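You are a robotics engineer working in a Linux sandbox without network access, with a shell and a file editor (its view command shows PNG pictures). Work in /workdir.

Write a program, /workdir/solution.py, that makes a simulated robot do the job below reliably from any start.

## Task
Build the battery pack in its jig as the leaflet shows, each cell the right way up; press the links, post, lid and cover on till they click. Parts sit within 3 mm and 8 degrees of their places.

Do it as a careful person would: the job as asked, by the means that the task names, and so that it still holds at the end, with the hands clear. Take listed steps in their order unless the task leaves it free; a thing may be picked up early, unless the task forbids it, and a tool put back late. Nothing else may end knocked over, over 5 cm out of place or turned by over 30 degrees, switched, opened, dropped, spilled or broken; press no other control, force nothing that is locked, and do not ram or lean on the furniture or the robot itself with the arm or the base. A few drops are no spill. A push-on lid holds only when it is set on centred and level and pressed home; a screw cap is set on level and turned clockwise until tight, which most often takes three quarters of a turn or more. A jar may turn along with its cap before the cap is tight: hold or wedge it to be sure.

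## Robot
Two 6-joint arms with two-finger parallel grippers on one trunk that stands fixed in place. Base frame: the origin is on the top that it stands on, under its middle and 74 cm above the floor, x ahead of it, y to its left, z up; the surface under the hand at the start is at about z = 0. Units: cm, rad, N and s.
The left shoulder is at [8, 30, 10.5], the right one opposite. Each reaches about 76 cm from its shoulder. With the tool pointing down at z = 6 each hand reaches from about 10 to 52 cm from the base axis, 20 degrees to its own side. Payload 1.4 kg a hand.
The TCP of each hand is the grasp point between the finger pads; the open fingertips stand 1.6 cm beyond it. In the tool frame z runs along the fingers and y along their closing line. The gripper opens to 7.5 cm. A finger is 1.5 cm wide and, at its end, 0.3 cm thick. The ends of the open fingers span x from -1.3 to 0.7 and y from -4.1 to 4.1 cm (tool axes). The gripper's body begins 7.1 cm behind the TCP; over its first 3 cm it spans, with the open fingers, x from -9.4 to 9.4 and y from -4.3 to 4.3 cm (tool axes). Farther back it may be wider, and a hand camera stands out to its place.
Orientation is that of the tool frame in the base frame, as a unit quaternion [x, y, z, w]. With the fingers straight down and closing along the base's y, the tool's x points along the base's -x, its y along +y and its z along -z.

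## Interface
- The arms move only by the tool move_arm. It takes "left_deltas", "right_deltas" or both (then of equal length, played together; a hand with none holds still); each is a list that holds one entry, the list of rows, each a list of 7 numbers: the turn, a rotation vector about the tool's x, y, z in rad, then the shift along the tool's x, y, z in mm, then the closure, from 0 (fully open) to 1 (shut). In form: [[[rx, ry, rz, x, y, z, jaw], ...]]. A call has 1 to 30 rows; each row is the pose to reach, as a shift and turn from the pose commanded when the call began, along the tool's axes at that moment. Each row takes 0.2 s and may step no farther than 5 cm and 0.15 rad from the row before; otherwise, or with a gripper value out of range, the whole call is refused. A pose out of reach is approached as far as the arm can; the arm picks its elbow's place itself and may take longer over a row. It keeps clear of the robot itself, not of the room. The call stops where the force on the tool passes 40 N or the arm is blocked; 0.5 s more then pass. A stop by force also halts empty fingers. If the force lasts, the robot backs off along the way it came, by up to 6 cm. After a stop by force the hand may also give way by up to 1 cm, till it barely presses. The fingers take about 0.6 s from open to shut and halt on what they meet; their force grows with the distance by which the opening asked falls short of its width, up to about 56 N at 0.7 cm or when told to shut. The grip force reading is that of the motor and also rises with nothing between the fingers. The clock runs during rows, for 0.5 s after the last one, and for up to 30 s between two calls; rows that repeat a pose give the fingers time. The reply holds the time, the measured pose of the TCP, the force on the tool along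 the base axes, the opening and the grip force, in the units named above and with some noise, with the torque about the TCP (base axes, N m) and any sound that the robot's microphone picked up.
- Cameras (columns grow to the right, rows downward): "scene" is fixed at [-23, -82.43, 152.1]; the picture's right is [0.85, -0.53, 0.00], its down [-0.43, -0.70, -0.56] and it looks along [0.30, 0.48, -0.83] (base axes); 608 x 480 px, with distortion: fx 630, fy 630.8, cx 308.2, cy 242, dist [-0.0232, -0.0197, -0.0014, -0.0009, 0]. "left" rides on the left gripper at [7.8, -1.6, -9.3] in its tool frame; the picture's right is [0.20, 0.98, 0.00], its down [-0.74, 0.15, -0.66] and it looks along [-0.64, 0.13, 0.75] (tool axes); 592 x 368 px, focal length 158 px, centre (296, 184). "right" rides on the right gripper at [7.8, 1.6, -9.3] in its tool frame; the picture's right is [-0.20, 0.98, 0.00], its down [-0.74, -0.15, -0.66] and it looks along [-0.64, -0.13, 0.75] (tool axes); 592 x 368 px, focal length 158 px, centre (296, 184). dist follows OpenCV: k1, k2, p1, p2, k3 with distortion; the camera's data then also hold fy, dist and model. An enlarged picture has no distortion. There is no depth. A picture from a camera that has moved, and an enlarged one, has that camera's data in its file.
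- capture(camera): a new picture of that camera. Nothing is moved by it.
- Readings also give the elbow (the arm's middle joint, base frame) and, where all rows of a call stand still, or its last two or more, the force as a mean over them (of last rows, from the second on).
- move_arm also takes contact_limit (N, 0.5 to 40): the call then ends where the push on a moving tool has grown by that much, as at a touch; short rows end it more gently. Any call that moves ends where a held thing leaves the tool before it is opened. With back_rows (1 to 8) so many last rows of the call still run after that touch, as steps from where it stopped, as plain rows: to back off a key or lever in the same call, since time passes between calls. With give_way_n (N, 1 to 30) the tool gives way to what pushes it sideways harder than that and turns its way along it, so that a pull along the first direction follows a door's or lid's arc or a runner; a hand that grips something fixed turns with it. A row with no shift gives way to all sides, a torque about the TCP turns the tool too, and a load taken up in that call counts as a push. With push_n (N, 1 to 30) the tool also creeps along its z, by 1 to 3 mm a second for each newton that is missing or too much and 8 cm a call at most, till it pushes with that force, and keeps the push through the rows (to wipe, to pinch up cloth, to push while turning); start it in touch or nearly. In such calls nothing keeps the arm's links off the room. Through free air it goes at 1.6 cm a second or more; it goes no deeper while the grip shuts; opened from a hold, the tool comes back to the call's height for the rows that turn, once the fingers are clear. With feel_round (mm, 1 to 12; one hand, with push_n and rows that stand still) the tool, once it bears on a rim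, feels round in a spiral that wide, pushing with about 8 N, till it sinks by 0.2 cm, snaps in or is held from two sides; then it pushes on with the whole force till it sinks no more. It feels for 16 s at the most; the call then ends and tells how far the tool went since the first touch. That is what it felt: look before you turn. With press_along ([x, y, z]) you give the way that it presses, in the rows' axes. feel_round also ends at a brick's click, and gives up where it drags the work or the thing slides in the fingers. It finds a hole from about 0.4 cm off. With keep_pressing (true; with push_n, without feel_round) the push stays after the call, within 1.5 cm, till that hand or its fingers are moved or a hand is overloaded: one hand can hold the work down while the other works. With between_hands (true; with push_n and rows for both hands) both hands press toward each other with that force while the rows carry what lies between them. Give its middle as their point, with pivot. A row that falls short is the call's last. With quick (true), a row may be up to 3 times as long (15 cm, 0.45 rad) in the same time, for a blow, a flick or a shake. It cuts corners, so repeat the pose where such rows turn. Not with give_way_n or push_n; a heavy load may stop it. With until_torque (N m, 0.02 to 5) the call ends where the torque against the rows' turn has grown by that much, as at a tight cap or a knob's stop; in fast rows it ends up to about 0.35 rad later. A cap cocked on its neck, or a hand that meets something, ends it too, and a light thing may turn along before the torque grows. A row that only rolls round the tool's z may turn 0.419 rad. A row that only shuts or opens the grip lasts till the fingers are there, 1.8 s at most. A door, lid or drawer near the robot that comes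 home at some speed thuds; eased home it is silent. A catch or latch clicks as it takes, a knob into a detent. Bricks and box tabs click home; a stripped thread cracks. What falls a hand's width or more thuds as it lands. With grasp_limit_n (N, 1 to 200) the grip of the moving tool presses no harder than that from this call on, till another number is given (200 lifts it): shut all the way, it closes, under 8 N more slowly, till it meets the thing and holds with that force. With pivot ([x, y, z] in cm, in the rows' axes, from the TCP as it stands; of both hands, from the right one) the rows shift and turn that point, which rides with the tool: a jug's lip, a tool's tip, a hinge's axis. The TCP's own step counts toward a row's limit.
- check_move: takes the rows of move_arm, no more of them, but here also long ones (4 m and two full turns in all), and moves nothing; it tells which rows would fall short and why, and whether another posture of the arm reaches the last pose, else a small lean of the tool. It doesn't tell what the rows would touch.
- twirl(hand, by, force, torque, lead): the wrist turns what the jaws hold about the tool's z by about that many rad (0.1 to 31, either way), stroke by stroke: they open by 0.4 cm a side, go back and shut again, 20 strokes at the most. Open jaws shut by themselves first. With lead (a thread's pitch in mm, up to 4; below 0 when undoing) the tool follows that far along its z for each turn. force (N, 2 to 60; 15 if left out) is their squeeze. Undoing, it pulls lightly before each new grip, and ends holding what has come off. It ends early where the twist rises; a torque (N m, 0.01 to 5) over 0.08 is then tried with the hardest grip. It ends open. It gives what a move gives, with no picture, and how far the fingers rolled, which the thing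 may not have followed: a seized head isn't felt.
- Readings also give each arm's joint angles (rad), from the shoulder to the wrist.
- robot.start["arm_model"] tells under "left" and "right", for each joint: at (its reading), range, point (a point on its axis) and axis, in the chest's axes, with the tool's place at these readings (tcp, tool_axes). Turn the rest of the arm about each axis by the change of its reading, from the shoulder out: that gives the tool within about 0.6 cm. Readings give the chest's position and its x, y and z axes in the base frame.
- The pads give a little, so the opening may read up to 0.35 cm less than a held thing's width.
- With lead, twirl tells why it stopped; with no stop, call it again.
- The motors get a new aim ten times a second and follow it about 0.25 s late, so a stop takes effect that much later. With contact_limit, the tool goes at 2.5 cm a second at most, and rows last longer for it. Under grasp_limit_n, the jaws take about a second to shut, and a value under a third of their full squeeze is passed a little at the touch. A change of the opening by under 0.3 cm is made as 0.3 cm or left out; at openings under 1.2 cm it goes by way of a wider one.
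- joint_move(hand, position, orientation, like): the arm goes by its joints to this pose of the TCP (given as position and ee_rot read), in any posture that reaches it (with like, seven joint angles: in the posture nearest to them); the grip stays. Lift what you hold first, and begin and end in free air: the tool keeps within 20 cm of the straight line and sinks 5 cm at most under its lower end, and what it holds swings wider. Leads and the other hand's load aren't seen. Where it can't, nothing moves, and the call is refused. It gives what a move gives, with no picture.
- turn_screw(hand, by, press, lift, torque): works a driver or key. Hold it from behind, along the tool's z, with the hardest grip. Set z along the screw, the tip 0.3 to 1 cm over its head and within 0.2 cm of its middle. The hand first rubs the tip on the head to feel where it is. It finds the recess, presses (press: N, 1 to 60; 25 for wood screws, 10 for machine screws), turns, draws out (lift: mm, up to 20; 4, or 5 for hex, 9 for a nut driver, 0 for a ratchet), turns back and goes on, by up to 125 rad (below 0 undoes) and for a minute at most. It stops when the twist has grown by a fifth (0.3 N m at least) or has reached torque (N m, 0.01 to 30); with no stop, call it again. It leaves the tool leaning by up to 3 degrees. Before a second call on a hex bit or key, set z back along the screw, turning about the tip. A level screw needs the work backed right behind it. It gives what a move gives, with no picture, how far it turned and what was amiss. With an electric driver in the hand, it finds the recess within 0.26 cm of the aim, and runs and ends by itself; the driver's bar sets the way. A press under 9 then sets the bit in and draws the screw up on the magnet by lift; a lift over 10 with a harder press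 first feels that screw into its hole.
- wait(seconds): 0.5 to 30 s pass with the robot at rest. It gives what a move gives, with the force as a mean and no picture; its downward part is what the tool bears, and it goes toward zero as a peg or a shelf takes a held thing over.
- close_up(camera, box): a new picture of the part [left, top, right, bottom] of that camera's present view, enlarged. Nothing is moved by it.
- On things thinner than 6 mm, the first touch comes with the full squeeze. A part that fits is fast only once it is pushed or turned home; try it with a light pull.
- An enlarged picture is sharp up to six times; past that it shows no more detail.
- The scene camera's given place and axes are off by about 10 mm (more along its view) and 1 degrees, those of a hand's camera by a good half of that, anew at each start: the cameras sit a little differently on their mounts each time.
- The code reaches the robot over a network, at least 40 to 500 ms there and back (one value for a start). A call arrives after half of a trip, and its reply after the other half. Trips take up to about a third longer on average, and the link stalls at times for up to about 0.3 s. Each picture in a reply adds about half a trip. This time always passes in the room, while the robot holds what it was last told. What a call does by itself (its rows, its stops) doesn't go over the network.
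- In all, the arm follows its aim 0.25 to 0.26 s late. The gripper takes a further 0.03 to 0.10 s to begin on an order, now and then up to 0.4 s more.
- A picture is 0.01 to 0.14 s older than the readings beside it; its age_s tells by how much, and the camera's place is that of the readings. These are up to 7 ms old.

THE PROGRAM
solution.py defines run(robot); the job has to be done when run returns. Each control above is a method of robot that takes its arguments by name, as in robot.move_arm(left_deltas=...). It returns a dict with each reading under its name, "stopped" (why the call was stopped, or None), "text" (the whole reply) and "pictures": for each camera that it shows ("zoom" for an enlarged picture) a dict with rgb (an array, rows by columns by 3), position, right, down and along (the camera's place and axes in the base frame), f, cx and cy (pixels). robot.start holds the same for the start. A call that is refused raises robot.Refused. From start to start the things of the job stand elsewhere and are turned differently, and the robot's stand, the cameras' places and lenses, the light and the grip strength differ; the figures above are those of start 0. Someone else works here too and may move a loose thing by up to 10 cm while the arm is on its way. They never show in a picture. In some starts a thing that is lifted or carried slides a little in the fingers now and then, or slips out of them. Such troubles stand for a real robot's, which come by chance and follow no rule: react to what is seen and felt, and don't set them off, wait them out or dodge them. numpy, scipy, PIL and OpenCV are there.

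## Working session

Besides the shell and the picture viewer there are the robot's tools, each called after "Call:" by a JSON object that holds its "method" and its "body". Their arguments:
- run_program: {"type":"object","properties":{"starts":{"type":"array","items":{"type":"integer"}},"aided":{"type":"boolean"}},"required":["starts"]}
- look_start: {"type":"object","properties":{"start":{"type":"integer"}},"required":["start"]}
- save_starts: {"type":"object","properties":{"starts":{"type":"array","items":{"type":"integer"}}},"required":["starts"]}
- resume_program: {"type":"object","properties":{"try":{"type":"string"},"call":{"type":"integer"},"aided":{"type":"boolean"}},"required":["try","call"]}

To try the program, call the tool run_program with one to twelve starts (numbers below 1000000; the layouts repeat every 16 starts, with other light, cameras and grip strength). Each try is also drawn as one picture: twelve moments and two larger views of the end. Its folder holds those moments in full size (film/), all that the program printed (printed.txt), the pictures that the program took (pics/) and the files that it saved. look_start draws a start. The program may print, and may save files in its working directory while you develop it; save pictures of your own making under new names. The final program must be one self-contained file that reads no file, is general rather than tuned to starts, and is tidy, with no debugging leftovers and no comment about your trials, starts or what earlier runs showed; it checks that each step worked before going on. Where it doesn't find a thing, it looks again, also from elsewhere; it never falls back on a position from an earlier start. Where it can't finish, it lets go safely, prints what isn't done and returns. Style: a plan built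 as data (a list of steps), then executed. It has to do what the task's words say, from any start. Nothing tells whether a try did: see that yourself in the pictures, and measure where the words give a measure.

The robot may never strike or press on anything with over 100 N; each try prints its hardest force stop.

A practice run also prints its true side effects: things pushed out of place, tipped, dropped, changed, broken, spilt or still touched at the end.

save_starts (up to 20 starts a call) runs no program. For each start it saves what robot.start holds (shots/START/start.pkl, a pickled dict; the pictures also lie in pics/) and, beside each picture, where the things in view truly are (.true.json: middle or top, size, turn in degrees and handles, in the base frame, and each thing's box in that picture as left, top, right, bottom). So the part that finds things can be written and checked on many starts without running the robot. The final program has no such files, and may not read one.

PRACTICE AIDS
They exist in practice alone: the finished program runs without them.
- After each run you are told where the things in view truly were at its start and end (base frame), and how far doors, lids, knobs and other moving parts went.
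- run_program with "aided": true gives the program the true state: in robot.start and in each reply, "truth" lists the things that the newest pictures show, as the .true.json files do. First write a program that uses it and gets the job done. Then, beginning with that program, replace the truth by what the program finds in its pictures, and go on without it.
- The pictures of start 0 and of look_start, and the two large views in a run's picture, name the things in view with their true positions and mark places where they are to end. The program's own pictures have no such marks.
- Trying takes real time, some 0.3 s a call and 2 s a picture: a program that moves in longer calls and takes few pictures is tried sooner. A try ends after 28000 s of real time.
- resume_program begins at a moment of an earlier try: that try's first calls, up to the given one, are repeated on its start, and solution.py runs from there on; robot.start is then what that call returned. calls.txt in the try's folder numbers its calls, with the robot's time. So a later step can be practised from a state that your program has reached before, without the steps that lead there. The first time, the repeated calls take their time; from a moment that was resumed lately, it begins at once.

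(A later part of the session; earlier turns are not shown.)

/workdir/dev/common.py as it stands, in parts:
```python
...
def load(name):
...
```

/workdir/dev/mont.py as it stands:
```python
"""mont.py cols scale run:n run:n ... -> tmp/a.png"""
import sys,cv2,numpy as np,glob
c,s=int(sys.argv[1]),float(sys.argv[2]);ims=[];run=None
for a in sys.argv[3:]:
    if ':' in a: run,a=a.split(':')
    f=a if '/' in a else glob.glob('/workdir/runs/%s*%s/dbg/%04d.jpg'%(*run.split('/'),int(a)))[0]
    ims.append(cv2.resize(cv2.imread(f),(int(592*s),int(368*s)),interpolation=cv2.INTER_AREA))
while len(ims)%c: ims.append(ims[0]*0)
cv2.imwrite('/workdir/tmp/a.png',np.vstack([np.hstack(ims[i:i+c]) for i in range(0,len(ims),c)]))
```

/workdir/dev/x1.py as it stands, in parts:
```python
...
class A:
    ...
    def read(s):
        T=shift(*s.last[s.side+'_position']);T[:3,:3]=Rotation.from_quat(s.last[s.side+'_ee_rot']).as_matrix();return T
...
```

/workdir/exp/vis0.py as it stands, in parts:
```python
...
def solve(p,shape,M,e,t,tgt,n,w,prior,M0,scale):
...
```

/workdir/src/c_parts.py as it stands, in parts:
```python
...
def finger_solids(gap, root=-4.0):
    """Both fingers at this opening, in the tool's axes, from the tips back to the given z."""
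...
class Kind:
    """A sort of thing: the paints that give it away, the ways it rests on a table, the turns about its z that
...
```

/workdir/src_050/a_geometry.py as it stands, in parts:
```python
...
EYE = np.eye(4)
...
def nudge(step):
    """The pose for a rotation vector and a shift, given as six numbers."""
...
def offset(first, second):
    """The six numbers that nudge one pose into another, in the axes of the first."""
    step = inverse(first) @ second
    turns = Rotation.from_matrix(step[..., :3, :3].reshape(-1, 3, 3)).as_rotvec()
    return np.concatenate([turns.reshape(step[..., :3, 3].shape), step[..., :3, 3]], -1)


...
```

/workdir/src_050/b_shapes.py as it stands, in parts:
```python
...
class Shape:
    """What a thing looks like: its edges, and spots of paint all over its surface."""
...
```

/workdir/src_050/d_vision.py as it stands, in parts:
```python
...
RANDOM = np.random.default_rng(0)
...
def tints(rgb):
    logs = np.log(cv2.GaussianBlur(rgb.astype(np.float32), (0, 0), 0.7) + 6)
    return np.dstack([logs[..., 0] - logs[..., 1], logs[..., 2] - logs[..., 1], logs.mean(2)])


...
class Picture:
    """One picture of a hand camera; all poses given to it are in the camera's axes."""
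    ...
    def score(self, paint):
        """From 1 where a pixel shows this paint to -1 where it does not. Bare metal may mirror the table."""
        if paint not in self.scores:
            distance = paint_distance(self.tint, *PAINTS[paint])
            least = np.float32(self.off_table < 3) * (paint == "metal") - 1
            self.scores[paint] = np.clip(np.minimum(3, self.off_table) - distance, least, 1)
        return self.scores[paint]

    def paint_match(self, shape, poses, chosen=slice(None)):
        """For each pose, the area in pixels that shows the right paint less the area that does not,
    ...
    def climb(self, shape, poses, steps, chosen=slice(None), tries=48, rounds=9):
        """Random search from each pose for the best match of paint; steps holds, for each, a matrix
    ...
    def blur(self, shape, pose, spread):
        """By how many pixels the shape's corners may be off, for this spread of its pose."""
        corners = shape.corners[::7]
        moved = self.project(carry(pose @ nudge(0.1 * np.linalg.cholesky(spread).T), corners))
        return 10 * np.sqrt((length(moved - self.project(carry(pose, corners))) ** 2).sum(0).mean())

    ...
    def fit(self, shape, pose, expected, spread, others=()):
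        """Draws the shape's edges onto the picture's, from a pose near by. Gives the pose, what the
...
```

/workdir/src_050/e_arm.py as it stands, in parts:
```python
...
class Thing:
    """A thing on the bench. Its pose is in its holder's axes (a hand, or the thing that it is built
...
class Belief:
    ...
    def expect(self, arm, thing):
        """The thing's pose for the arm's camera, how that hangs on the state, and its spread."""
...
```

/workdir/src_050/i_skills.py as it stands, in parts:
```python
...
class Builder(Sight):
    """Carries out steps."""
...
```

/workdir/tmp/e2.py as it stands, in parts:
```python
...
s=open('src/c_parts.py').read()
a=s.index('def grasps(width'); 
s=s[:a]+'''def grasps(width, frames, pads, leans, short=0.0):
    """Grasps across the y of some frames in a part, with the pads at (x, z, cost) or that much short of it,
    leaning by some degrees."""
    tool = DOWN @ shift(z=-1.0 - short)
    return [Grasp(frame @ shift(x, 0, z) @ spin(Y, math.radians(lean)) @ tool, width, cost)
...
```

Call:
{"method": "run_program", "body": {"starts": [1672,1673,1674,1675,1676,1677,1678,1679,1680,1681,1684,1687]}}

```text
start 1672: the program ran to its end; ended at 1058 s after 673 calls; force stops 0; side effects: none; picture: runs/050_start1672/film.png
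truly, at the start (base frame, cm): pack base middle [45.5, -27.3, 2.7], turned -54.0 degrees; green cell middle [17.1, -13.8, 2.2], turned 19.0 degrees; green cell middle [31.4, -8.4, 2.5], turned -81.0 degrees; green cell middle [30.8, -4.3, 2.5], turned -81.0 degrees; green cell middle [32.1, -12.6, 2.5], turned -81.0 degrees; green cell middle [18.3, -19.4, 2.2], turned -125.0 degrees; green cell middle [35.5, 0.7, 2.5], turned -81.0 degrees; green cell middle [36.8, -7.6, 2.5], turned -81.0 degrees; green cell middle [36.1, -3.4, 2.5], turned -81.0 degrees; green cell middle [46.0, -14.8, 2.2], turned 132.0 degrees; green cell middle [38.1, -15.9, 2.5], turned -81.0 degrees; heat sensor middle [50.2, -45.9, 2.4], turned -81.0 degrees; cell link middle [51.4, -41.1, 0.5], turned 148.0 degrees; cell link middle [47.6, -73.1, 0.5], turned -154.0 degrees; cell link middle [43.0, -53.8, 0.5], turned 104.0 degrees; cell link middle [33.1, -49.9, 0.5], turned -103.0 degrees
truly, at the end (base frame, cm): pack base middle [33.0, -33.1, 3.1], turned -81.0 degrees; terminal post middle [32.2, -28.1, 7.3], turned -81.0 degrees; pack lid middle [33.1, -33.5, 4.6], turned -81.0 degrees; contact cover middle [32.2, -28.1, 8.8], turned 99.0 degrees; hammer cage middle [20.1, 35.9, 2.2], turned -81.0 degrees; cam spring middle [29.2, 32.7, 0.9], turned -81.0 degrees; vane rotor middle [37.4, 35.1, 4.4], turned -81.0 degrees; motor sleeve middle [21.6, 26.5, 4.1], turned -81.0 degrees; drive anvil middle [38.3, 29.1, 4.3], turned 9.0 degrees; bronze end plate middle [23.4, 59.7, 0.6], turned -81.0 degrees; hammer case middle [26.0, 17.6, 4.1], turned -81.0 degrees; hammer pin middle [39.2, 23.7, 1.7], turned -81.0 degrees; hammer pin middle [39.8, 20.0, 1.7], turned -81.0 degrees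; alloy end plate middle [22.4, 69.1, 0.6], turned -81.0 degrees; leaflet middle [57.2, 53.4, 13.3], turned -81.0 degrees; leaflet middle [67.0, -28.1, 13.3], turned -81.0 degrees

start 1673: the program ran to its end; ended at 1017 s after 616 calls; force stops 0; side effects: none; picture: runs/050_start1673/film.png
truly, at the start (base frame, cm): pack base middle [47.2, -12.4, 2.7], turned -82.0 degrees; green cell middle [38.8, 6.9, 2.2], turned -177.0 degrees; green cell middle [31.4, -8.4, 2.5], turned -81.0 degrees; green cell middle [21.1, -15.4, 2.2], turned 93.0 degrees; green cell middle [32.1, -12.6, 2.5], turned -81.0 degrees; green cell middle [43.2, -27.4, 2.2], turned -148.0 degrees; green cell middle [35.5, 0.7, 2.5], turned -81.0 degrees; green cell middle [36.8, -7.6, 2.5], turned -81.0 degrees; green cell middle [36.1, -3.4, 2.5], turned -81.0 degrees; green cell middle [37.4, -11.7, 2.5], turned -81.0 degrees; green cell middle [38.1, -15.9, 2.5], turned -81.0 degrees; heat sensor middle [50.2, -45.9, 2.4], turned -81.0 degrees; cell link middle [46.7, -34.3, 0.5], turned -29.0 degrees; cell link middle [24.8, -46.5, 0.5], turned 83.0 degrees; cell link middle [38.5, -70.9, 0.5], turned 15.0 degrees; cell link middle [43.3, -46.5, 0.5], turned -92.0 degrees
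truly, at the end (base frame, cm): pack base middle [33.1, -33.1, 3.1], turned -81.0 degrees; terminal post middle [32.3, -28.1, 7.3], turned -81.0 degrees; pack lid middle [33.1, -33.5, 4.6], turned -81.0 degrees; contact cover middle [32.3, -28.1, 8.8], turned -81.0 degrees; hammer cage middle [20.1, 35.9, 2.2], turned -81.0 degrees; cam spring middle [29.2, 32.7, 0.9], turned -81.0 degrees; motor sleeve middle [21.6, 26.5, 4.1], turned -81.0 degrees; vane rotor middle [37.4, 35.1, 4.4], turned -81.0 degrees; drive anvil middle [38.3, 29.1, 4.3], turned 9.0 degrees; bronze end plate middle [23.4, 59.7, 0.6], turned -81.0 degrees; hammer case middle [26.0, 17.6, 4.1], turned -81.0 degrees; hammer pin middle [39.2, 23.7, 1.7], turned -81.0 degrees; hammer pin middle [39.8, 20.0, 1.7], turned -81.0 degrees; alloy end plate middle [22.4, 69.1, 0.6], turned -81.0 degrees; leaflet middle [57.2, 53.4, 13.3], turned -81.0 degrees; leaflet middle [67.0, -28.1, 13.3], turned -81.0 degrees

start 1674: the program ran to its end; ended at 1100 s after 638 calls; force stops 0; side effects: none; picture: runs/050_start1674/film.png
truly, at the start (base frame, cm): pack base middle [41.9, 9.4, 2.7], turned -91.0 degrees; green cell middle [25.1, 34.9, 2.5], turned -81.0 degrees; green cell middle [26.4, 26.6, 2.5], turned -81.0 degrees; green cell middle [25.8, 30.7, 2.5], turned -81.0 degrees; green cell middle [27.1, 22.4, 2.5], turned -81.0 degrees; green cell middle [27.7, 18.3, 2.5], turned -81.0 degrees; green cell middle [30.5, 35.7, 2.5], turned -81.0 degrees; green cell middle [42.6, 29.7, 2.2], turned 28.0 degrees; green cell middle [31.1, 31.6, 2.5], turned -81.0 degrees; green cell middle [38.7, 23.5, 2.2], turned -111.0 degrees; green cell middle [33.1, 19.1, 2.5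], turned -81.0 degrees; heat sensor middle [45.2, -10.9, 2.4], turned -81.0 degrees; cell link middle [34.1, -13.5, 0.5], turned 123.0 degrees; cell link middle [23.4, -13.0, 0.5], turned -7.0 degrees; cell link middle [12.5, -4.1, 0.5], turned 0.0 degrees; cell link middle [21.0, -28.1, 0.5], turned -179.0 degrees
truly, at the end (base frame, cm): pack base middle [28.0, 1.9, 3.1], turned -81.0 degrees; terminal post middle [27.3, 6.9, 7.3], turned -80.0 degrees; pack lid middle [28.1, 1.6, 4.6], turned -81.0 degrees; contact cover middle [27.3, 6.9, 8.8], turned 99.0 degrees; hammer case middle [21.0, 52.6, 4.1], turned -81.0 degrees; hammer pin middle [34.8, 55.0, 1.7], turned -81.0 degrees; hammer pin middle [34.2, 58.7, 1.7], turned -81.0 degrees; motor sleeve middle [16.6, 61.5, 4.1], turned -81.0 degrees; drive anvil middle [33.3, 64.1, 4.3], turned 9.0 degrees; cam spring middle [24.2, 67.7, 0.9], turned -81.0 degrees; vane rotor middle [32.4, 70.1, 4.4], turned -81.0 degrees; hammer cage middle [15.1, 70.9, 2.2], turned -81.0 degrees
plus-up cell 1: the fingers missed the cell

start 1675: the program ran to its end; ended at 995 s after 649 calls; force stops 0; side effects: none; picture: runs/050_start1675/film.png
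truly, at the start (base frame, cm): pack base middle [41.2, 8.2, 2.7], turned -74.0 degrees; green cell middle [17.0, 31.4, 2.2], turned -108.0 degrees; green cell middle [26.4, 26.6, 2.5], turned -81.0 degrees; green cell middle [14.7, 19.7, 2.2], turned 176.0 degrees; green cell middle [27.1, 22.4, 2.5], turned -81.0 degrees; green cell middle [20.8, 1.0, 2.2], turned 15.0 degrees; green cell middle [30.5, 35.7, 2.5], turned -81.0 degrees; green cell middle [44.0, 19.8, 2.2], turned 59.0 degrees; green cell middle [31.1, 31.6, 2.5], turned -81.0 degrees; green cell middle [43.5, 25.2, 2.2], turned 127.0 degrees; green cell middle [33.1, 19.1, 2.5], turned -81.0 degrees; heat sensor middle [45.2, -10.9, 2.4], turned -81.0 degrees; cell link middle [41.1, -17.9, 0.5], turned -24.0 degrees; cell link middle [37.9, -22.9, 0.5], turned 8.0 degrees; cell link middle [25.4, -15.5, 0.5], turned -56.0 degrees; terminal post middle [10.5, -14.3, 1.0], turned 61.0 degrees
truly, at the end (base frame, cm): pack base middle [28.0, 2.0, 3.1], turned -81.0 degrees; green cell middle [30.2, -3.5, 2.9], turned 128.0 degrees; terminal post middle [27.3, 6.9, 7.3], turned -80.0 degrees; pack lid middle [28.1, 1.6, 4.6], turned -81.0 degrees; contact cover middle [27.3, 6.9, 8.8], turned 99.0 degrees; hammer case middle [21.0, 52.6, 4.1], turned -81.0 degrees; motor sleeve middle [16.6, 61.5, 4.1], turned -81.0 degrees; drive anvil middle [33.3, 64.1, 4.3], turned 9.0 degrees; cam spring middle [24.2, 67.7, 0.9], turned -81.0 degrees; vane rotor middle [32.4, 70.1, 4.4], turned -81.0 degrees; hammer cage middle [15.1, 70.9, 2.2], turned -81.0 degrees; new rotor middle [37.0, -77.0, 6.3], turned -81.0 degrees

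start 1676: the program ran to its end; ended at 72 s after 44 calls; force stops 0; side effects: none; picture: runs/050_start1676/film.png
truly, at the start (base frame, cm): pack base middle [47.8, -24.6, 2.7], turned 105.0 degrees; green cell middle [14.4, -8.0, 2.2], turned -161.0 degrees; green cell middle [31.4, -8.4, 2.5], turned -81.0 degrees; green cell middle [30.8, -4.3, 2.5], turned -81.0 degrees; green cell middle [32.1, -12.6, 2.5], turned -81.0 degrees; green cell middle [24.2, -22.5, 2.2], turned -17.0 degrees; green cell middle [35.5, 0.7, 2.5], turned -81.0 degrees; green cell middle [48.0, -5.7, 2.2], turned -124.0 degrees; green cell middle [36.1, -3.4, 2.5], turned -81.0 degrees; green cell middle [48.1, -13.0, 2.2], turned -16.0 degrees; green cell middle [38.1, -15.9, 2.5], turned -81.0 degrees; heat sensor middle [50.2, -45.9, 2.4], turned -81.0 degrees; cell link middle [19.6, -44.0, 0.5], turned -138.0 degrees; cell link middle [45.5, -49.6, 0.5], turned -11.0 degrees; cell link middle [59.2, -56.7, 0.5], turned 131.0 degrees; cell link middle [35.3, -49.2, 0.5], turned -11.0 degrees
truly, at the end (base frame, cm): pack base middle [47.8, -24.6, 2.7], turned 105.0 degrees; green cell middle [14.4, -8.0, 2.2], turned -161.0 degrees; green cell middle [31.4, -8.4, 2.5], turned -81.0 degrees; green cell middle [30.8, -4.3, 2.5], turned -81.0 degrees; green cell middle [32.1, -12.6, 2.5], turned -81.0 degrees; green cell middle [24.2, -22.5, 2.2], turned -17.0 degrees; green cell middle [35.5, 0.7, 2.5], turned -81.0 degrees; green cell middle [48.0, -5.7, 2.2], turned -124.0 degrees; green cell middle [36.1, -3.4, 2.5], turned -81.0 degrees; green cell middle [48.1, -13.0, 2.2], turned -16.0 degrees; green cell middle [38.1, -15.9, 2.5], turned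 -81.0 degrees; heat sensor middle [50.2, -45.9, 2.4], turned -81.0 degrees; cell link middle [19.6, -44.0, 0.5], turned -138.0 degrees; cell link middle [45.5, -49.6, 0.5], turned -11.0 degrees; cell link middle [59.2, -56.7, 0.5], turned 131.0 degrees; cell link middle [35.3, -49.2, 0.5], turned -11.0 degrees
Stopped: the left camera does not show its fingers clearly. Not done: base into the jig, heat sensor into its hole, plus-up cell 1, plus-up cell 2, plus-up cell 3, plus-up cell 4, plus-up cell 5, minus-up cell 1, minus-up cell 2, minus-up cell 3, minus-up cell 4, minus-up cell 5, link 1, link 2, link 3, link 4, terminal post, lid, contact cover.

start 1677: the program ran to its end; ended at 866 s after 627 calls; force stops 0; side effects: none; picture: runs/050_start1677/film.png
truly, at the start (base frame, cm): pack base middle [44.0, -22.7, 2.7], turned 2.0 degrees; green cell middle [17.7, 4.5, 2.2], turned 34.0 degrees; green cell middle [31.4, -8.4, 2.5], turned -81.0 degrees; green cell middle [30.8, -4.3, 2.5], turned -81.0 degrees; green cell middle [32.1, -12.6, 2.5], turned -81.0 degrees; green cell middle [32.7, -16.7, 2.5], turned -81.0 degrees; green cell middle [35.5, 0.7, 2.5], turned -81.0 degrees; green cell middle [44.0, -11.1, 2.2], turned 102.0 degrees; green cell middle [36.1, -3.4, 2.5], turned -81.0 degrees; green cell middle [37.4, -11.7, 2.5], turned -81.0 degrees; green cell middle [38.1, -15.9, 2.5], turned -81.0 degrees; heat sensor middle [50.2, -45.9, 2.4], turned -81.0 degrees; cell link middle [40.5, -56.8, 0.5], turned 20.0 degrees; cell link middle [32.1, -58.2, 0.5], turned 46.0 degrees; cell link middle [48.8, -61.9, 0.5], turned -57.0 degrees; cell link middle [42.3, -66.6, 0.5], turned 95.0 degrees
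truly, at the end (base frame, cm): pack base middle [33.0, -33.1, 3.1], turned -81.0 degrees; terminal post middle [32.3, -28.2, 7.3], turned -81.0 degrees; pack lid middle [33.1, -33.5, 4.6], turned -81.0 degrees; contact cover middle [32.3, -28.2, 8.8], turned -81.0 degrees; hammer cage middle [20.1, 35.9, 2.2], turned -81.0 degrees; cam spring middle [29.2, 32.7, 0.9], turned -81.0 degrees; vane rotor middle [37.4, 35.1, 4.4], turned -81.0 degrees; motor sleeve middle [21.6, 26.5, 4.1], turned -81.0 degrees; drive anvil middle [38.3, 29.1, 4.3], turned 9.0 degrees; bronze end plate middle [23.4, 59.7, 0.6], turned -81.0 degrees; hammer case middle [26.0, 17.6, 4.1], turned -81.0 degrees; hammer pin middle [39.2, 23.7, 1.7], turned -81.0 degrees; hammer pin middle [39.8, 20.0, 1.7], turned -81.0 degrees; alloy end plate middle [22.4, 69.1, 0.6], turned -81.0 degrees; leaflet middle [57.2, 53.4, 13.3], turned -81.0 degrees; leaflet middle [66.6, -29.3, 13.3], turned -81.0 degrees

start 1678: the program ran to its end; ended at 880 s after 588 calls; force stops 0; side effects: none; picture: runs/050_start1678/film.png
truly, at the start (base frame, cm): pack base middle [41.3, 5.1, 2.7], turned -95.0 degrees; green cell middle [15.1, 21.6, 2.2], turned -57.0 degrees; green cell middle [25.8, 25.7, 2.5], turned -81.0 degrees; green cell middle [27.1, 17.4, 2.5], turned -81.0 degrees; green cell middle [27.7, 13.3, 2.5], turned -81.0 degrees; green cell middle [30.5, 30.7, 2.5], turned -81.0 degrees; green cell middle [31.8, 22.4, 2.5], turned -81.0 degrees; green cell middle [31.1, 26.6, 2.5], turned -81.0 degrees; green cell middle [40.9, 24.2, 2.2], turned -9.0 degrees; green cell middle [33.1, 14.1, 2.5], turned -81.0 degrees; heat sensor middle [45.2, -15.9, 2.4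], turned -81.0 degrees; cell link middle [38.0, -8.5, 0.5], turned 135.0 degrees; cell link middle [26.7, -23.5, 0.5], turned 86.0 degrees; cell link middle [39.1, -16.2, 0.5], turned 17.0 degrees; terminal post middle [12.7, -14.2, 1.0], turned -94.0 degrees; pack lid middle [38.6, -31.3, 1.8], turned 157.0 degrees
truly, at the end (base frame, cm): pack base middle [28.0, -3.0, 3.1], turned -81.0 degrees; green cell middle [30.2, -8.5, 2.9], turned 156.0 degrees; terminal post middle [27.3, 1.9, 7.3], turned -80.0 degrees; pack lid middle [28.1, -3.4, 4.6], turned -81.0 degrees; contact cover middle [27.3, 1.9, 8.8], turned -81.0 degrees; hammer case middle [21.0, 47.6, 4.1], turned -81.0 degrees; hammer pin middle [34.8, 50.0, 1.7], turned -81.0 degrees; motor sleeve middle [16.6, 56.5, 4.1], turned -81.0 degrees; hammer pin middle [34.2, 53.7, 1.7], turned -81.0 degrees; drive anvil middle [33.3, 59.1, 4.3], turned 9.0 degrees; cam spring middle [24.2, 62.7, 0.9], turned -81.0 degrees; vane rotor middle [32.4, 65.1, 4.4], turned -81.0 degrees; hammer cage middle [15.1, 65.9, 2.2], turned -81.0 degrees

start 1679: the program ran to its end; ended at 932 s after 607 calls; force stops 0; side effects: none; picture: runs/050_start1679/film.png
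truly, at the start (base frame, cm): pack base middle [38.7, 3.4, 2.7], turned -55.0 degrees; green cell middle [25.1, 29.9, 2.5], turned -81.0 degrees; green cell middle [26.4, 21.6, 2.5], turned -81.0 degrees; green cell middle [25.8, 25.7, 2.5], turned -81.0 degrees; green cell middle [27.1, 17.4, 2.5], turned -81.0 degrees; green cell middle [21.0, 4.8, 2.2], turned 64.0 degrees; green cell middle [30.5, 30.7, 2.5], turned -81.0 degrees; green cell middle [42.7, 23.8, 2.2], turned -112.0 degrees; green cell middle [31.1, 26.6, 2.5], turned -81.0 degrees; green cell middle [38.6, 18.2, 2.2], turned 156.0 degrees; green cell middle [33.1, 14.1, 2.5], turned -81.0 degrees; heat sensor middle [45.2, -15.9, 2.4], turned -81.0 degrees; cell link middle [17.7, -14.7, 0.5], turned 86.0 degrees; cell link middle [29.7, -40.6, 0.5], turned 41.0 degrees; cell link middle [37.3, -37.1, 0.5], turned 25.0 degrees; cell link middle [19.3, -8.2, 0.5], turned 172.0 degrees
truly, at the end (base frame, cm): pack base middle [28.0, -3.0, 3.1], turned -81.0 degrees; green cell middle [28.9, -0.6, 2.9], turned -121.0 degrees; green cell middle [26.0, 1.8, 2.9], turned 5.0 degrees; green cell middle [29.8, -5.8, 2.9], turned -88.0 degrees; green cell middle [30.2, -8.5, 2.9], turned -49.0 degrees; green cell middle [28.5, 2.2, 2.9], turned -126.0 degrees; terminal post middle [27.2, 1.9, 7.3], turned -80.0 degrees; pack lid middle [28.1, -3.4, 4.6], turned -81.0 degrees; contact cover middle [27.2, 1.9, 8.8], turned 100.0 degrees; hammer case middle [21.0, 47.6, 4.1], turned -81.0 degrees; motor sleeve middle [16.6, 56.5, 4.1], turned -81.0 degrees; drive anvil middle [33.3, 59.1, 4.3], turned 9.0 degrees; cam spring middle [24.2, 62.7, 0.9], turned -81.0 degrees; hammer cage middle [15.1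, 65.9, 2.2], turned -81.0 degrees
plus-up cell 3: stopped in row 5 (left hand): the held thing left the tool; the commanded pose is now the measured one

start 1680: the program ran to its end; ended at 1326 s after 673 calls; force stops 0; side effects: none; picture: runs/050_start1680/film.png
truly, at the start (base frame, cm): pack base middle [14.8, 12.1, 2.7], turned 91.0 degrees; green cell middle [14.8, 28.5, 2.2], turned -84.0 degrees; green cell middle [26.4, 26.6, 2.5], turned -81.0 degrees; green cell middle [19.0, 31.4, 2.2], turned 161.0 degrees; green cell middle [27.1, 22.4, 2.5], turned -81.0 degrees; green cell middle [38.9, 6.1, 2.2], turned 60.0 degrees; green cell middle [30.5, 35.7, 2.5], turned -81.0 degrees; green cell middle [31.8, 27.4, 2.5], turned -81.0 degrees; green cell middle [31.1, 31.6, 2.5], turned -81.0 degrees; green cell middle [32.4, 23.3, 2.5], turned -81.0 degrees; green cell middle [33.1, 19.1, 2.5], turned -81.0 degrees; heat sensor middle [45.2, -10.9, 2.4], turned -81.0 degrees; cell link middle [24.5, -25.7, 0.5], turned 130.0 degrees; cell link middle [13.3, -9.1, 0.5], turned -148.0 degrees; cell link middle [15.1, -1.8, 0.5], turned 29.0 degrees; cell link middle [47.0, -29.9, 0.5], turned -103.0 degrees
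truly, at the end (base frame, cm): pack base middle [28.0, 1.9, 3.1], turned -81.0 degrees; green cell middle [27.5, -4.0, 2.9], turned -48.0 degrees; green cell middle [27.1, -1.3, 2.9], turned 102.0 degrees; green cell middle [26.8, 1.4, 2.9], turned -32.0 degrees; green cell middle [30.1, -3.6, 2.9], turned 141.0 degrees; cell link middle [30.0, -2.2, 5.5], turned -82.0 degrees; cell link middle [27.4, -2.6, 5.5], turned 99.0 degrees; cell link middle [26.6, 2.7, 5.5], turned -82.0 degrees; terminal post middle [27.3, 6.9, 7.3], turned -80.0 degrees; pack lid middle [28.1, 1.6, 4.6], turned -82.0 degrees; contact cover middle [27.3, 6.9, 8.8], turned -81.0 degrees; hammer case middle [21.0, 52.6, 4.1], turned -81.0 degrees; motor sleeve middle [16.6, 61.5, 4.1], turned -81.0 degrees; vane rotor middle [32.4, 70.1, 4.4], turned -81.0 degrees; hammer cage middle [15.1, 70.9, 2.2], turned -81.0 degrees; new rotor middle [37.0, -77.0, 6.3], turned -81.0 degrees

start 1681: the program ran to its end; ended at 1166 s after 692 calls; force stops 0; side effects: none; picture: runs/050_start1681/film.png
truly, at the start (base frame, cm): pack base middle [38.0, 5.0, 2.7], turned -95.0 degrees; green cell middle [14.3, 44.5, 2.2], turned -134.0 degrees; green cell middle [26.4, 26.6, 2.5], turned -81.0 degrees; green cell middle [14.3, 26.4, 2.2], turned 175.0 degrees; green cell middle [27.1, 22.4, 2.5], turned -81.0 degrees; green cell middle [27.7, 18.3, 2.5], turned -81.0 degrees; green cell middle [30.5, 35.7, 2.5], turned -81.0 degrees; green cell middle [31.8, 27.4, 2.5], turned -81.0 degrees; green cell middle [31.2, 31.6, 2.5], turned -84.0 degrees; green cell middle [32.4, 23.3, 2.5], turned -81.0 degrees; green cell middle [33.1, 19.1, 2.5], turned -81.0 degrees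; heat sensor middle [45.2, -10.9, 2.4], turned -81.0 degrees; cell link middle [16.5, -5.1, 0.5], turned 133.0 degrees; cell link middle [23.8, -25.2, 0.5], turned 114.0 degrees; cell link middle [45.6, 0.7, 0.5], turned -116.0 degrees; terminal post middle [7.0, -15.8, 1.0], turned 11.0 degrees
truly, at the end (base frame, cm): pack base middle [28.0, 2.0, 3.1], turned -81.0 degrees; green cell middle [27.6, -3.9, 2.9], turned 149.0 degrees; terminal post middle [27.2, 6.9, 7.3], turned -80.0 degrees; pack lid middle [28.1, 1.6, 4.6], turned -81.0 degrees; contact cover middle [27.2, 6.9, 8.8], turned 100.0 degrees; hammer case middle [21.0, 52.6, 4.1], turned -81.0 degrees; motor sleeve middle [16.6, 61.5, 4.1], turned -81.0 degrees; drive anvil middle [33.3, 64.1, 4.3], turned 9.0 degrees; vane rotor middle [32.4, 70.1, 4.4], turned -81.0 degrees; hammer cage middle [15.1, 70.9, 2.2], turned -81.0 degrees

start 1684: the program ran to its end; ended at 985 s after 675 calls; force stops 0; side effects: none; picture: runs/050_start1684/film.png
truly, at the start (base frame, cm): pack base middle [42.7, -3.8, 2.7], turned -99.0 degrees; green cell middle [11.1, 12.7, 2.2], turned 26.0 degrees; green cell middle [26.4, 16.6, 2.5], turned -81.0 degrees; green cell middle [10.1, 19.3, 2.2], turned 153.0 degrees; green cell middle [27.1, 12.4, 2.5], turned -81.0 degrees; green cell middle [27.7, 8.3, 2.5], turned -81.0 degrees; green cell middle [30.5, 25.7, 2.5], turned -81.0 degrees; green cell middle [31.8, 17.4, 2.5], turned -81.0 degrees; green cell middle [31.1, 21.6, 2.5], turned -81.0 degrees; green cell middle [32.4, 13.3, 2.5], turned -81.0 degrees; green cell middle [33.1, 9.1, 2.5], turned -81.0 degrees; heat sensor middle [45.2, -20.9, 2.4], turned -81.0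 degrees; cell link middle [10.0, -11.7, 0.5], turned 116.0 degrees; cell link middle [32.8, -42.9, 0.5], turned -78.0 degrees; cell link middle [38.3, -28.4, 0.5], turned 70.0 degrees; cell link middle [16.2, -22.1, 0.5], turned -153.0 degrees
truly, at the end (base frame, cm): pack base middle [28.0, -8.1, 3.1], turned -81.0 degrees; terminal post middle [27.3, -3.1, 7.3], turned -81.0 degrees; pack lid middle [28.1, -8.4, 4.6], turned -81.0 degrees; contact cover middle [27.3, -3.1, 8.8], turned 99.0 degrees; hammer case middle [21.0, 42.6, 4.1], turned -81.0 degrees
plus-up cell 5: the arm fell short
minus-up cell 5: the cell sits too high

start 1687: the program ran to its end; ended at 1009 s after 692 calls; force stops 0; side effects: none; picture: runs/050_start1687/film.png
truly, at the start (base frame, cm): pack base middle [41.9, 8.7, 2.7], turned -55.0 degrees; green cell middle [13.4, 30.1, 2.2], turned 162.0 degrees; green cell middle [26.4, 26.6, 2.5], turned -81.0 degrees; green cell middle [6.7, 17.6, 2.2], turned 137.0 degrees; green cell middle [27.1, 22.4, 2.5], turned -81.0 degrees; green cell middle [26.0, 10.9, 2.6], turned 150.0 degrees; green cell middle [30.5, 35.7, 2.5], turned -81.0 degrees; green cell middle [31.8, 27.4, 2.5], turned -81.0 degrees; green cell middle [31.1, 31.6, 2.5], turned -81.0 degrees; green cell middle [40.8, 22.1, 2.2], turned 37.0 degrees; green cell middle [33.1, 19.1, 2.5], turned -81.0 degrees; heat sensor middle [45.2, -10.9, 2.4], turned -81.0 degrees; cell link middle [33.3, -24.6, 0.5], turned 18.0 degrees; cell link middle [12.3, -13.8, 0.5], turned 178.0 degrees; cell link middle [29.8, -13.0, 0.5], turned -68.0 degrees; cell link middle [10.7, -1.7, 0.5], turned -101.0 degrees
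truly, at the end (base frame, cm): pack base middle [28.0, 2.0, 3.1], turned -81.0 degrees; cell link middle [27.4, -2.6, 5.5], turned 98.0 degrees; terminal post middle [27.2, 6.9, 7.3], turned -79.0 degrees; pack lid middle [28.1, 1.6, 4.6], turned -81.0 degrees; contact cover middle [27.2, 6.9, 8.8], turned -80.0 degrees; hammer case middle [21.0, 52.6, 4.1], turned -81.0 degrees; hammer pin middle [34.8, 55.0, 1.7], turned -81.0 degrees; motor sleeve middle [16.6, 61.5, 4.1], turned -81.0 degrees; drive anvil middle [33.3, 64.1, 4.3], turned 9.0 degrees; cam spring middle [24.2, 67.7, 0.9], turned -81.0 degrees; new rotor middle [37.0, -77.0, 6.3], turned -81.0 degrees
plus-up cell 5: the cell does not go home
```

```bash
cd /workdir && grep -n "fingers" runs/050_start1676/out.txt | cut -c1-160; grep -h "M .* fingers" runs/0[34]*/out.txt runs/050*/out.txt | awk '{print $5}' | tr -d e | sort -n | awk '{a[NR]=$1} END {print NR, a[1],a[2],a[3],a[4],a[6],a[10],a[20],a[int(NR/10)],a[int(NR/2)]}'; ls runs/050_start1676/dbg | tail -4; ls runs/050_start1676/pics | tail -8
```

```text
3:  M 0 r fingers e0.96 p0.95 OK (26.99 -35.54 17.47 y164.2 t179.7) step [ 0.24  0.32  0.03  1.88  3.28 -3.57]
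4:  M 1 r fingers e0.95 p0.95 OK (26.98 -35.54 17.47 y164.2 t179.7) step [ 0.24  0.33  0.02  1.88  3.27 -3.59]
5:  M 2 r fingers e0.95 p0.95 OK (26.99 -35.54 17.47 y164.2 t179.7) step [ 0.24  0.33  0.02  1.88  3.27 -3.59]
80:  M 68 l fingers e0.51 p0.82 -- (27.25 36.12 16.66 y-164.0 t179.4) step [-0.03  0.09 -0.09 -0.69 -0.25  3.94]
81:  M 69 l fingers e0.51 p0.82 -- (27.25 36.12 16.66 y-164.0 t179.4) step [-0.03  0.09 -0.09 -0.69 -0.25  3.94]
82:  M 70 l fingers e0.51 p0.82 -- (27.25 36.12 16.66 y-164.0 t179.4) step [-0.03  0.09 -0.09 -0.69 -0.25  3.94]
83:TROUBLE in begin the left camera does not show its fingers clearly
540 0.46 0.46 0.51 0.51 0.79 0.82 0.86 0.92 0.97
0067.jpg
0068.jpg
0069.jpg
0070.jpg
043_zoom.json
043_zoom.png
046_right.json
046_right.png
047_left.json
047_left.png
049_zoom.json
049_zoom.png
```

```bash
cd /workdir && python3 dev/mont.py 2 1 runs/050_start1676/dbg/0000.jpg runs/050_start1676/dbg/0070.jpg runs/050_start1676/pics/047_left.png runs/050_start1676/pics/049_zoom.png; grep -E "M .* fingers e0.[4-8]" runs/0[2345]*/out.txt | cut -c1-190 | awk '{ if ($6 < "e0.88") print}'
```

```text
runs/027_start51/out.txt:  M 76 l fingers e0.82 p0.90 OK (26.47 35.46 17.62 y-164.3 t179.6) step [ 0.66  0.45 -0.23  6.97 -3.35 -6.29]
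runs/027_start51/out.txt:  M 77 l fingers e0.82 p0.91 OK (26.47 35.46 17.62 y-164.3 t179.6) step [ 0.66  0.44 -0.23  6.97 -3.35 -6.28]
runs/027_start51/out.txt:  M 78 l fingers e0.82 p0.90 OK (26.47 35.46 17.62 y-164.3 t179.6) step [ 0.66  0.44 -0.23  6.97 -3.35 -6.29]
runs/027_start56/out.txt:  M 56 l fingers e0.85 p0.95 OK (27.24 35.19 18.43 y-164.3 t179.5) step [  0.08  -0.08  -0.06   0.39  -8.37 -12.6 ]
runs/027_start56/out.txt:  M 57 l fingers e0.85 p0.95 OK (27.24 35.19 18.43 y-164.3 t179.5) step [  0.08  -0.08  -0.05   0.39  -8.36 -12.59]
runs/027_start56/out.txt:  M 58 l fingers e0.85 p0.95 OK (27.24 35.19 18.43 y-164.3 t179.5) step [  0.08  -0.08  -0.05   0.39  -8.36 -12.59]
runs/029_start64/out.txt:  M 0 r fingers e0.87 p0.84 OK (26.69 -35.94 17.25 y164.7 t179.6) step [ 0.15  0.19 -0.29  4.31  0.07 -1.24]
runs/029_start64/out.txt:  M 1 r fingers e0.87 p0.84 OK (26.69 -35.94 17.25 y164.7 t179.6) step [ 0.15  0.18 -0.3   4.3   0.07 -1.24]
runs/029_start64/out.txt:  M 2 r fingers e0.87 p0.84 OK (26.69 -35.94 17.25 y164.7 t179.6) step [ 0.15  0.19 -0.3   4.31  0.07 -1.24]
runs/029_start64/out.txt:  M 51 l fingers e0.77 p0.97 OK (27.25 36.31 18.25 y-164.7 t179.2) step [ -0.43  -0.34   0.41  -2.5    2.22 -11.84]
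runs/029_start64/out.txt:  M 52 l fingers e0.77 p0.97 OK (27.25 36.31 18.25 y-164.7 t179.2) step [ -0.43  -0.34   0.41  -2.5    2.22 -11.84]
runs/029_start64/out.txt:  M 53 l fingers e0.77 p0.97 OK (27.25 36.31 18.25 y-164.7 t179.2) step [ -0.43  -0.34   0.41  -2.49   2.23 -11.84]
runs/029_start70/out.txt:  M 72 l fingers e0.86 p0.97 OK (27.51 35.44 16.95 y-164.5 t179.7) step [ 0.35 -0.    0.2  -0.94 -7.11  0.82]
runs/029_start70/out.txt:  M 73 l fingers e0.86 p0.97 OK (27.51 35.44 16.95 y-164.4 t179.7) step [ 0.35  0.01  0.19 -0.94 -7.11  0.82]
runs/029_start70/out.txt:  M 74 l fingers e0.86 p0.97 OK (27.51 35.44 16.95 y-164.5 t179.7) step [ 0.35  0.    0.19 -0.94 -7.11  0.82]
runs/033_start64/out.txt:  M 59 l fingers e0.83 p0.96 OK (27.17 36.32 18.27 y-164.7 t179.2) step [ -0.43  -0.39   0.41  -2.47   2.2  -12.02]
runs/033_start64/out.txt:  M 60 l fingers e0.83 p0.96 OK (27.17 36.32 18.27 y-164.7 t179.2) step [ -0.43  -0.39   0.41  -2.48   2.2  -12.02]
runs/033_start64/out.txt:  M 61 l fingers e0.83 p0.96 OK (27.17 36.32 18.27 y-164.7 t179.2) step [ -0.43  -0.39   0.41  -2.48   2.2  -12.02]
runs/034_start83/out.txt:  M 49 l fingers e0.46 p0.74 -- (27.06 36.09 16.95 y-164.7 t179.5) step [-0.15 -0.09  0.24  0.24  0.02  1.1 ]
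runs/034_start83/out.txt:  M 51 l fingers e0.46 p0.74 -- (27.06 36.09 16.95 y-164.7 t179.5) step [-0.15 -0.09  0.24  0.24  0.02  1.1 ]
runs/034_start87/out.txt:  M 66 l fingers e0.79 p0.97 OK (25.86 36.28 17.15 y-164.4 t179.7) step [-0.26  0.5   0.06 11.57  5.2  -0.02]
runs/034_start87/out.txt:  M 67 l fingers e0.79 p0.97 OK (25.86 36.28 17.16 y-164.4 t179.7) step [-0.26  0.5   0.06 11.57  5.2  -0.03]
runs/034_start87/out.txt:  M 68 l fingers e0.79 p0.97 OK (25.86 36.28 17.16 y-164.4 t179.7) step [-0.26  0.5   0.06 11.57  5.2  -0.03]
runs/034_start89/out.txt:  M 0 r fingers e0.86 p0.87 OK (26.67 -35.47 17.11 y164.4 t179.5) step [-0.02  0.15  0.1   6.01  2.6   0.53]
runs/034_start89/out.txt:  M 1 r fingers e0.85 p0.87 OK (26.67 -35.47 17.11 y164.4 t179.5) step [-0.01  0.16  0.1   6.01  2.6   0.52]
runs/034_start89/out.txt:  M 2 r fingers e0.85 p0.87 OK (26.67 -35.47 17.11 y164.4 t179.5) step [-0.02  0.15  0.1   6.01  2.6   0.52]
runs/035_start119/out.txt:  M 72 l fingers e0.82 p0.97 OK (27.08 35.90 16.17 y-164.6 t179.3) step [-0.57  0.25  0.14  1.28 -1.33  8.42]
runs/035_start119/out.txt:  M 73 l fingers e0.82 p0.97 OK (27.08 35.90 16.17 y-164.6 t179.3) step [-0.57  0.26  0.14  1.28 -1.34  8.42]
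runs/035_start119/out.txt:  M 74 l fingers e0.82 p0.97 OK (27.08 35.90 16.17 y-164.6 t179.3) step [-0.57  0.25  0.14  1.28 -1.34  8.42]
runs/048_start1660/out.txt:  M 67 l fingers e0.85 p0.98 OK (26.34 36.14 17.77 y-164.6 t179.1) step [-0.75  0.23  0.21  5.49  1.12 -7.12]
runs/048_start1660/out.txt:  M 68 l fingers e0.85 p0.98 OK (26.34 36.14 17.77 y-164.6 t179.1) step [-0.75  0.22  0.21  5.49  1.12 -7.12]
runs/048_start1660/out.txt:  M 69 l fingers e0.85 p0.98 OK (26.34 36.14 17.77 y-164.6 t179.1) step [-0.75  0.22  0.21  5.49  1.12 -7.11]
runs/050_start1676/out.txt:  M 68 l fingers e0.51 p0.82 -- (27.25 36.12 16.66 y-164.0 t179.4) step [-0.03  0.09 -0.09 -0.69 -0.25  3.94]
runs/050_start1676/out.txt:  M 69 l fingers e0.51 p0.82 -- (27.25 36.12 16.66 y-164.0 t179.4) step [-0.03  0.09 -0.09 -0.69 -0.25  3.94]
runs/050_start1676/out.txt:  M 70 l fingers e0.51 p0.82 -- (27.25 36.12 16.66 y-164.0 t179.4) step [-0.03  0.09 -0.09 -0.69 -0.25  3.94]
```

View /workdir/tmp/a.png

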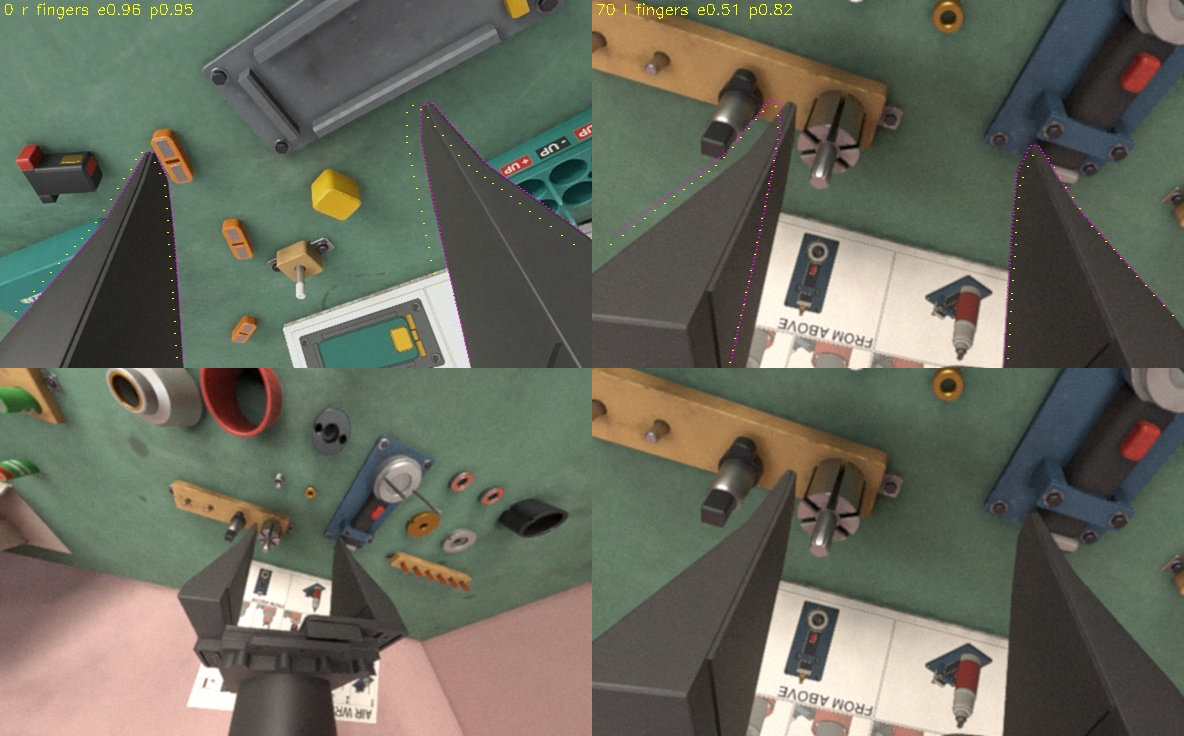

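```bash
cd /workdir && sed -n '76,80p' runs/050_start1676/out.txt | cut -c1-150; cat > tmp/m4.py <<'EOF'
exec(open('dev/common.py').read())
def setup(run,side):
    class R: start=pickle.load(open('/workdir/shots/0/start.pkl','rb'))
    w=Builder(R);arm=w.arms[side=='right']
    fs=sorted(glob.glob(run+'/pics/*.png'),key=lambda f:int(os.path.basename(f).split('_')[0]))[3:]
    k=[i for i,f in enumerate(fs) if f.endswith(side+'.png')][0]
    rgb=cv2.imread(fs[k])[:,:,::-1].copy();tint=tints(rgb)
    grey, table = (np.median(part.reshape(-1, 3), 0) for part in (tint[320:360, 270:320], tint[:150]))
    arm.balance, arm.table = np.r_[grey[:2], table[2]], (table - grey)[:2]
    d=json.load(open(fs[k+1][:-3]+'json'));d['rgb']=cv2.imread(fs[k+1])[:,:,::-1].copy()
    arm.gap=7.5
    fingers = Thing(Kind("fingers", Shape(*finger_solids(arm.gap))));fingers.pose, fingers.holder = EYE, arm
    return w,arm,fingers,Picture(d,arm.balance,arm.table)
if __name__=='__main__' and len(sys.argv)<2:
    w,arm,f,p=setup('runs/050_start1676','left')
    exp,sl,sp=w.belief.expect(arm,f);print('blur',p.blur(f.shape,exp,sp),'balance',arm.balance,'table',arm.table)
    for i in range(6):
        st=p.climb(f.shape,exp[None],np.linalg.cholesky(sp)[None])[0][0]
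        pose,inf,e=p.fit(f.shape,st,exp,sp,[]);m,wh=p.paint_match(f.shape,st);s=offset(exp,pose)
        print('climb',offset(exp,st)*[57,57,57,10,10,10],'%.2f'%(m/wh),'-> e%.2f'%e,s*[57,57,57,10,10,10],s@np.linalg.solve(sp,s))
    res=[]
    for i in range(40):
        st=exp@nudge(np.linalg.cholesky(sp)@RANDOM.normal(size=6))
        pose,inf,e=p.fit(f.shape,st,exp,sp,[]);m,wh=p.paint_match(f.shape,pose);s=offset(exp,pose);res.append((e,m/wh,s@np.linalg.solve(sp,s),s*[57,57,57,10,10,10]))
    for r in sorted(res,key=lambda r:-r[0])[:6]: print(r)
    cv2.imwrite('tmp/a.png',np.uint8((p.score('black')+1)*127))
EOF
python3 tmp/m4.py
```

```text
  P r t61.8 n9 [ 23.01 -43.22  17.24] off [ 1.62 -1.2   2.23] w F [ 2.  0. -0.] g0.00 
  M 66 r jig e0.65 p0.89 OK (31.38 -34.68 0.01 y-81.1 t0.1) step [ 0.03  0.06  0.04 -0.84  0.12  0.11]
  M 67 r sensor stand e0.70 p0.63 OK (48.56 -47.30 -0.01 y99.1 t0.1) step [-0.    0.    0.    0.04 -0.02  0.01]
VIEW missing  cpu 1.3/32
  M 68 l fingers e0.51 p0.82 -- (27.25 36.12 16.66 y-164.0 t179.4) step [-0.03  0.09 -0.09 -0.69 -0.25  3.94]
blur 32.135036315609554 balance [ 0.071 -0.06   4.731] table [-0.242 -0.113]
climb [-0.43  -0.464  0.18   0.075  2.313 -4.475] 0.98 -> e0.37 [ 0.037 -0.066 -0.055 -3.422  2.428  5.958] 1.8237481309925971
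climb [ 0.131  0.102 -0.109  1.018  1.112 -5.776] 0.97 -> e0.33 [-0.166  0.089  0.048 -1.434  2.23   1.035] 0.5268663215210247
climb [ 0.24  -0.177 -0.135 -0.877  1.608 -1.406] 0.98 -> e0.96 [-0.132  0.195 -0.097 -5.445  3.123 11.736] 6.22199081664096
climb [ 0.299  0.15  -0.217  1.011  0.563 -6.538] 0.97 -> e0.33 [-0.155  0.072  0.048 -1.339  2.193  0.752] 0.4509922838431735
climb [ 0.035 -0.313 -0.15   0.597  1.424 -5.438] 0.97 -> e0.33 [-0.032 -0.001 -0.039 -2.614  2.318  3.958] 0.928671336046658
climb [-0.271 -0.33   0.393  0.273  2.257 -4.573] 0.98 -> e0.37 [ 0.033 -0.048 -0.06  -3.626  2.475  6.507] 2.0897037033527703
(0.9667180776596069, np.float64(0.9826685200895419), np.float64(6.230451945942836), array([-0.137,  0.192, -0.099, -5.452,  3.123, 11.737]))
(0.9659376740455627, np.float64(0.9826750125867544), np.float64(6.1967556589838), array([-0.132,  0.18 , -0.096, -5.456,  3.123, 11.746]))
(0.9648327231407166, np.float64(0.9826756209628207), np.float64(6.217028283500709), array([-0.132,  0.18 , -0.098, -5.461,  3.124, 11.767]))
(0.9647605419158936, np.float64(0.9826726837184284), np.float64(6.219984866480268), array([-0.135,  0.182, -0.1  , -5.458,  3.124, 11.755]))
(0.5084166526794434, np.float64(0.874053311881469), np.float64(1.2954383943493428), array([-0.156, -0.101,  0.023, -0.343,  4.306,  3.654]))
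(0.506755530834198, np.float64(0.8232868067458381), np.float64(0.6062567676807936), array([-0.022,  0.085, -0.075, -0.677, -0.245,  3.915]))
```

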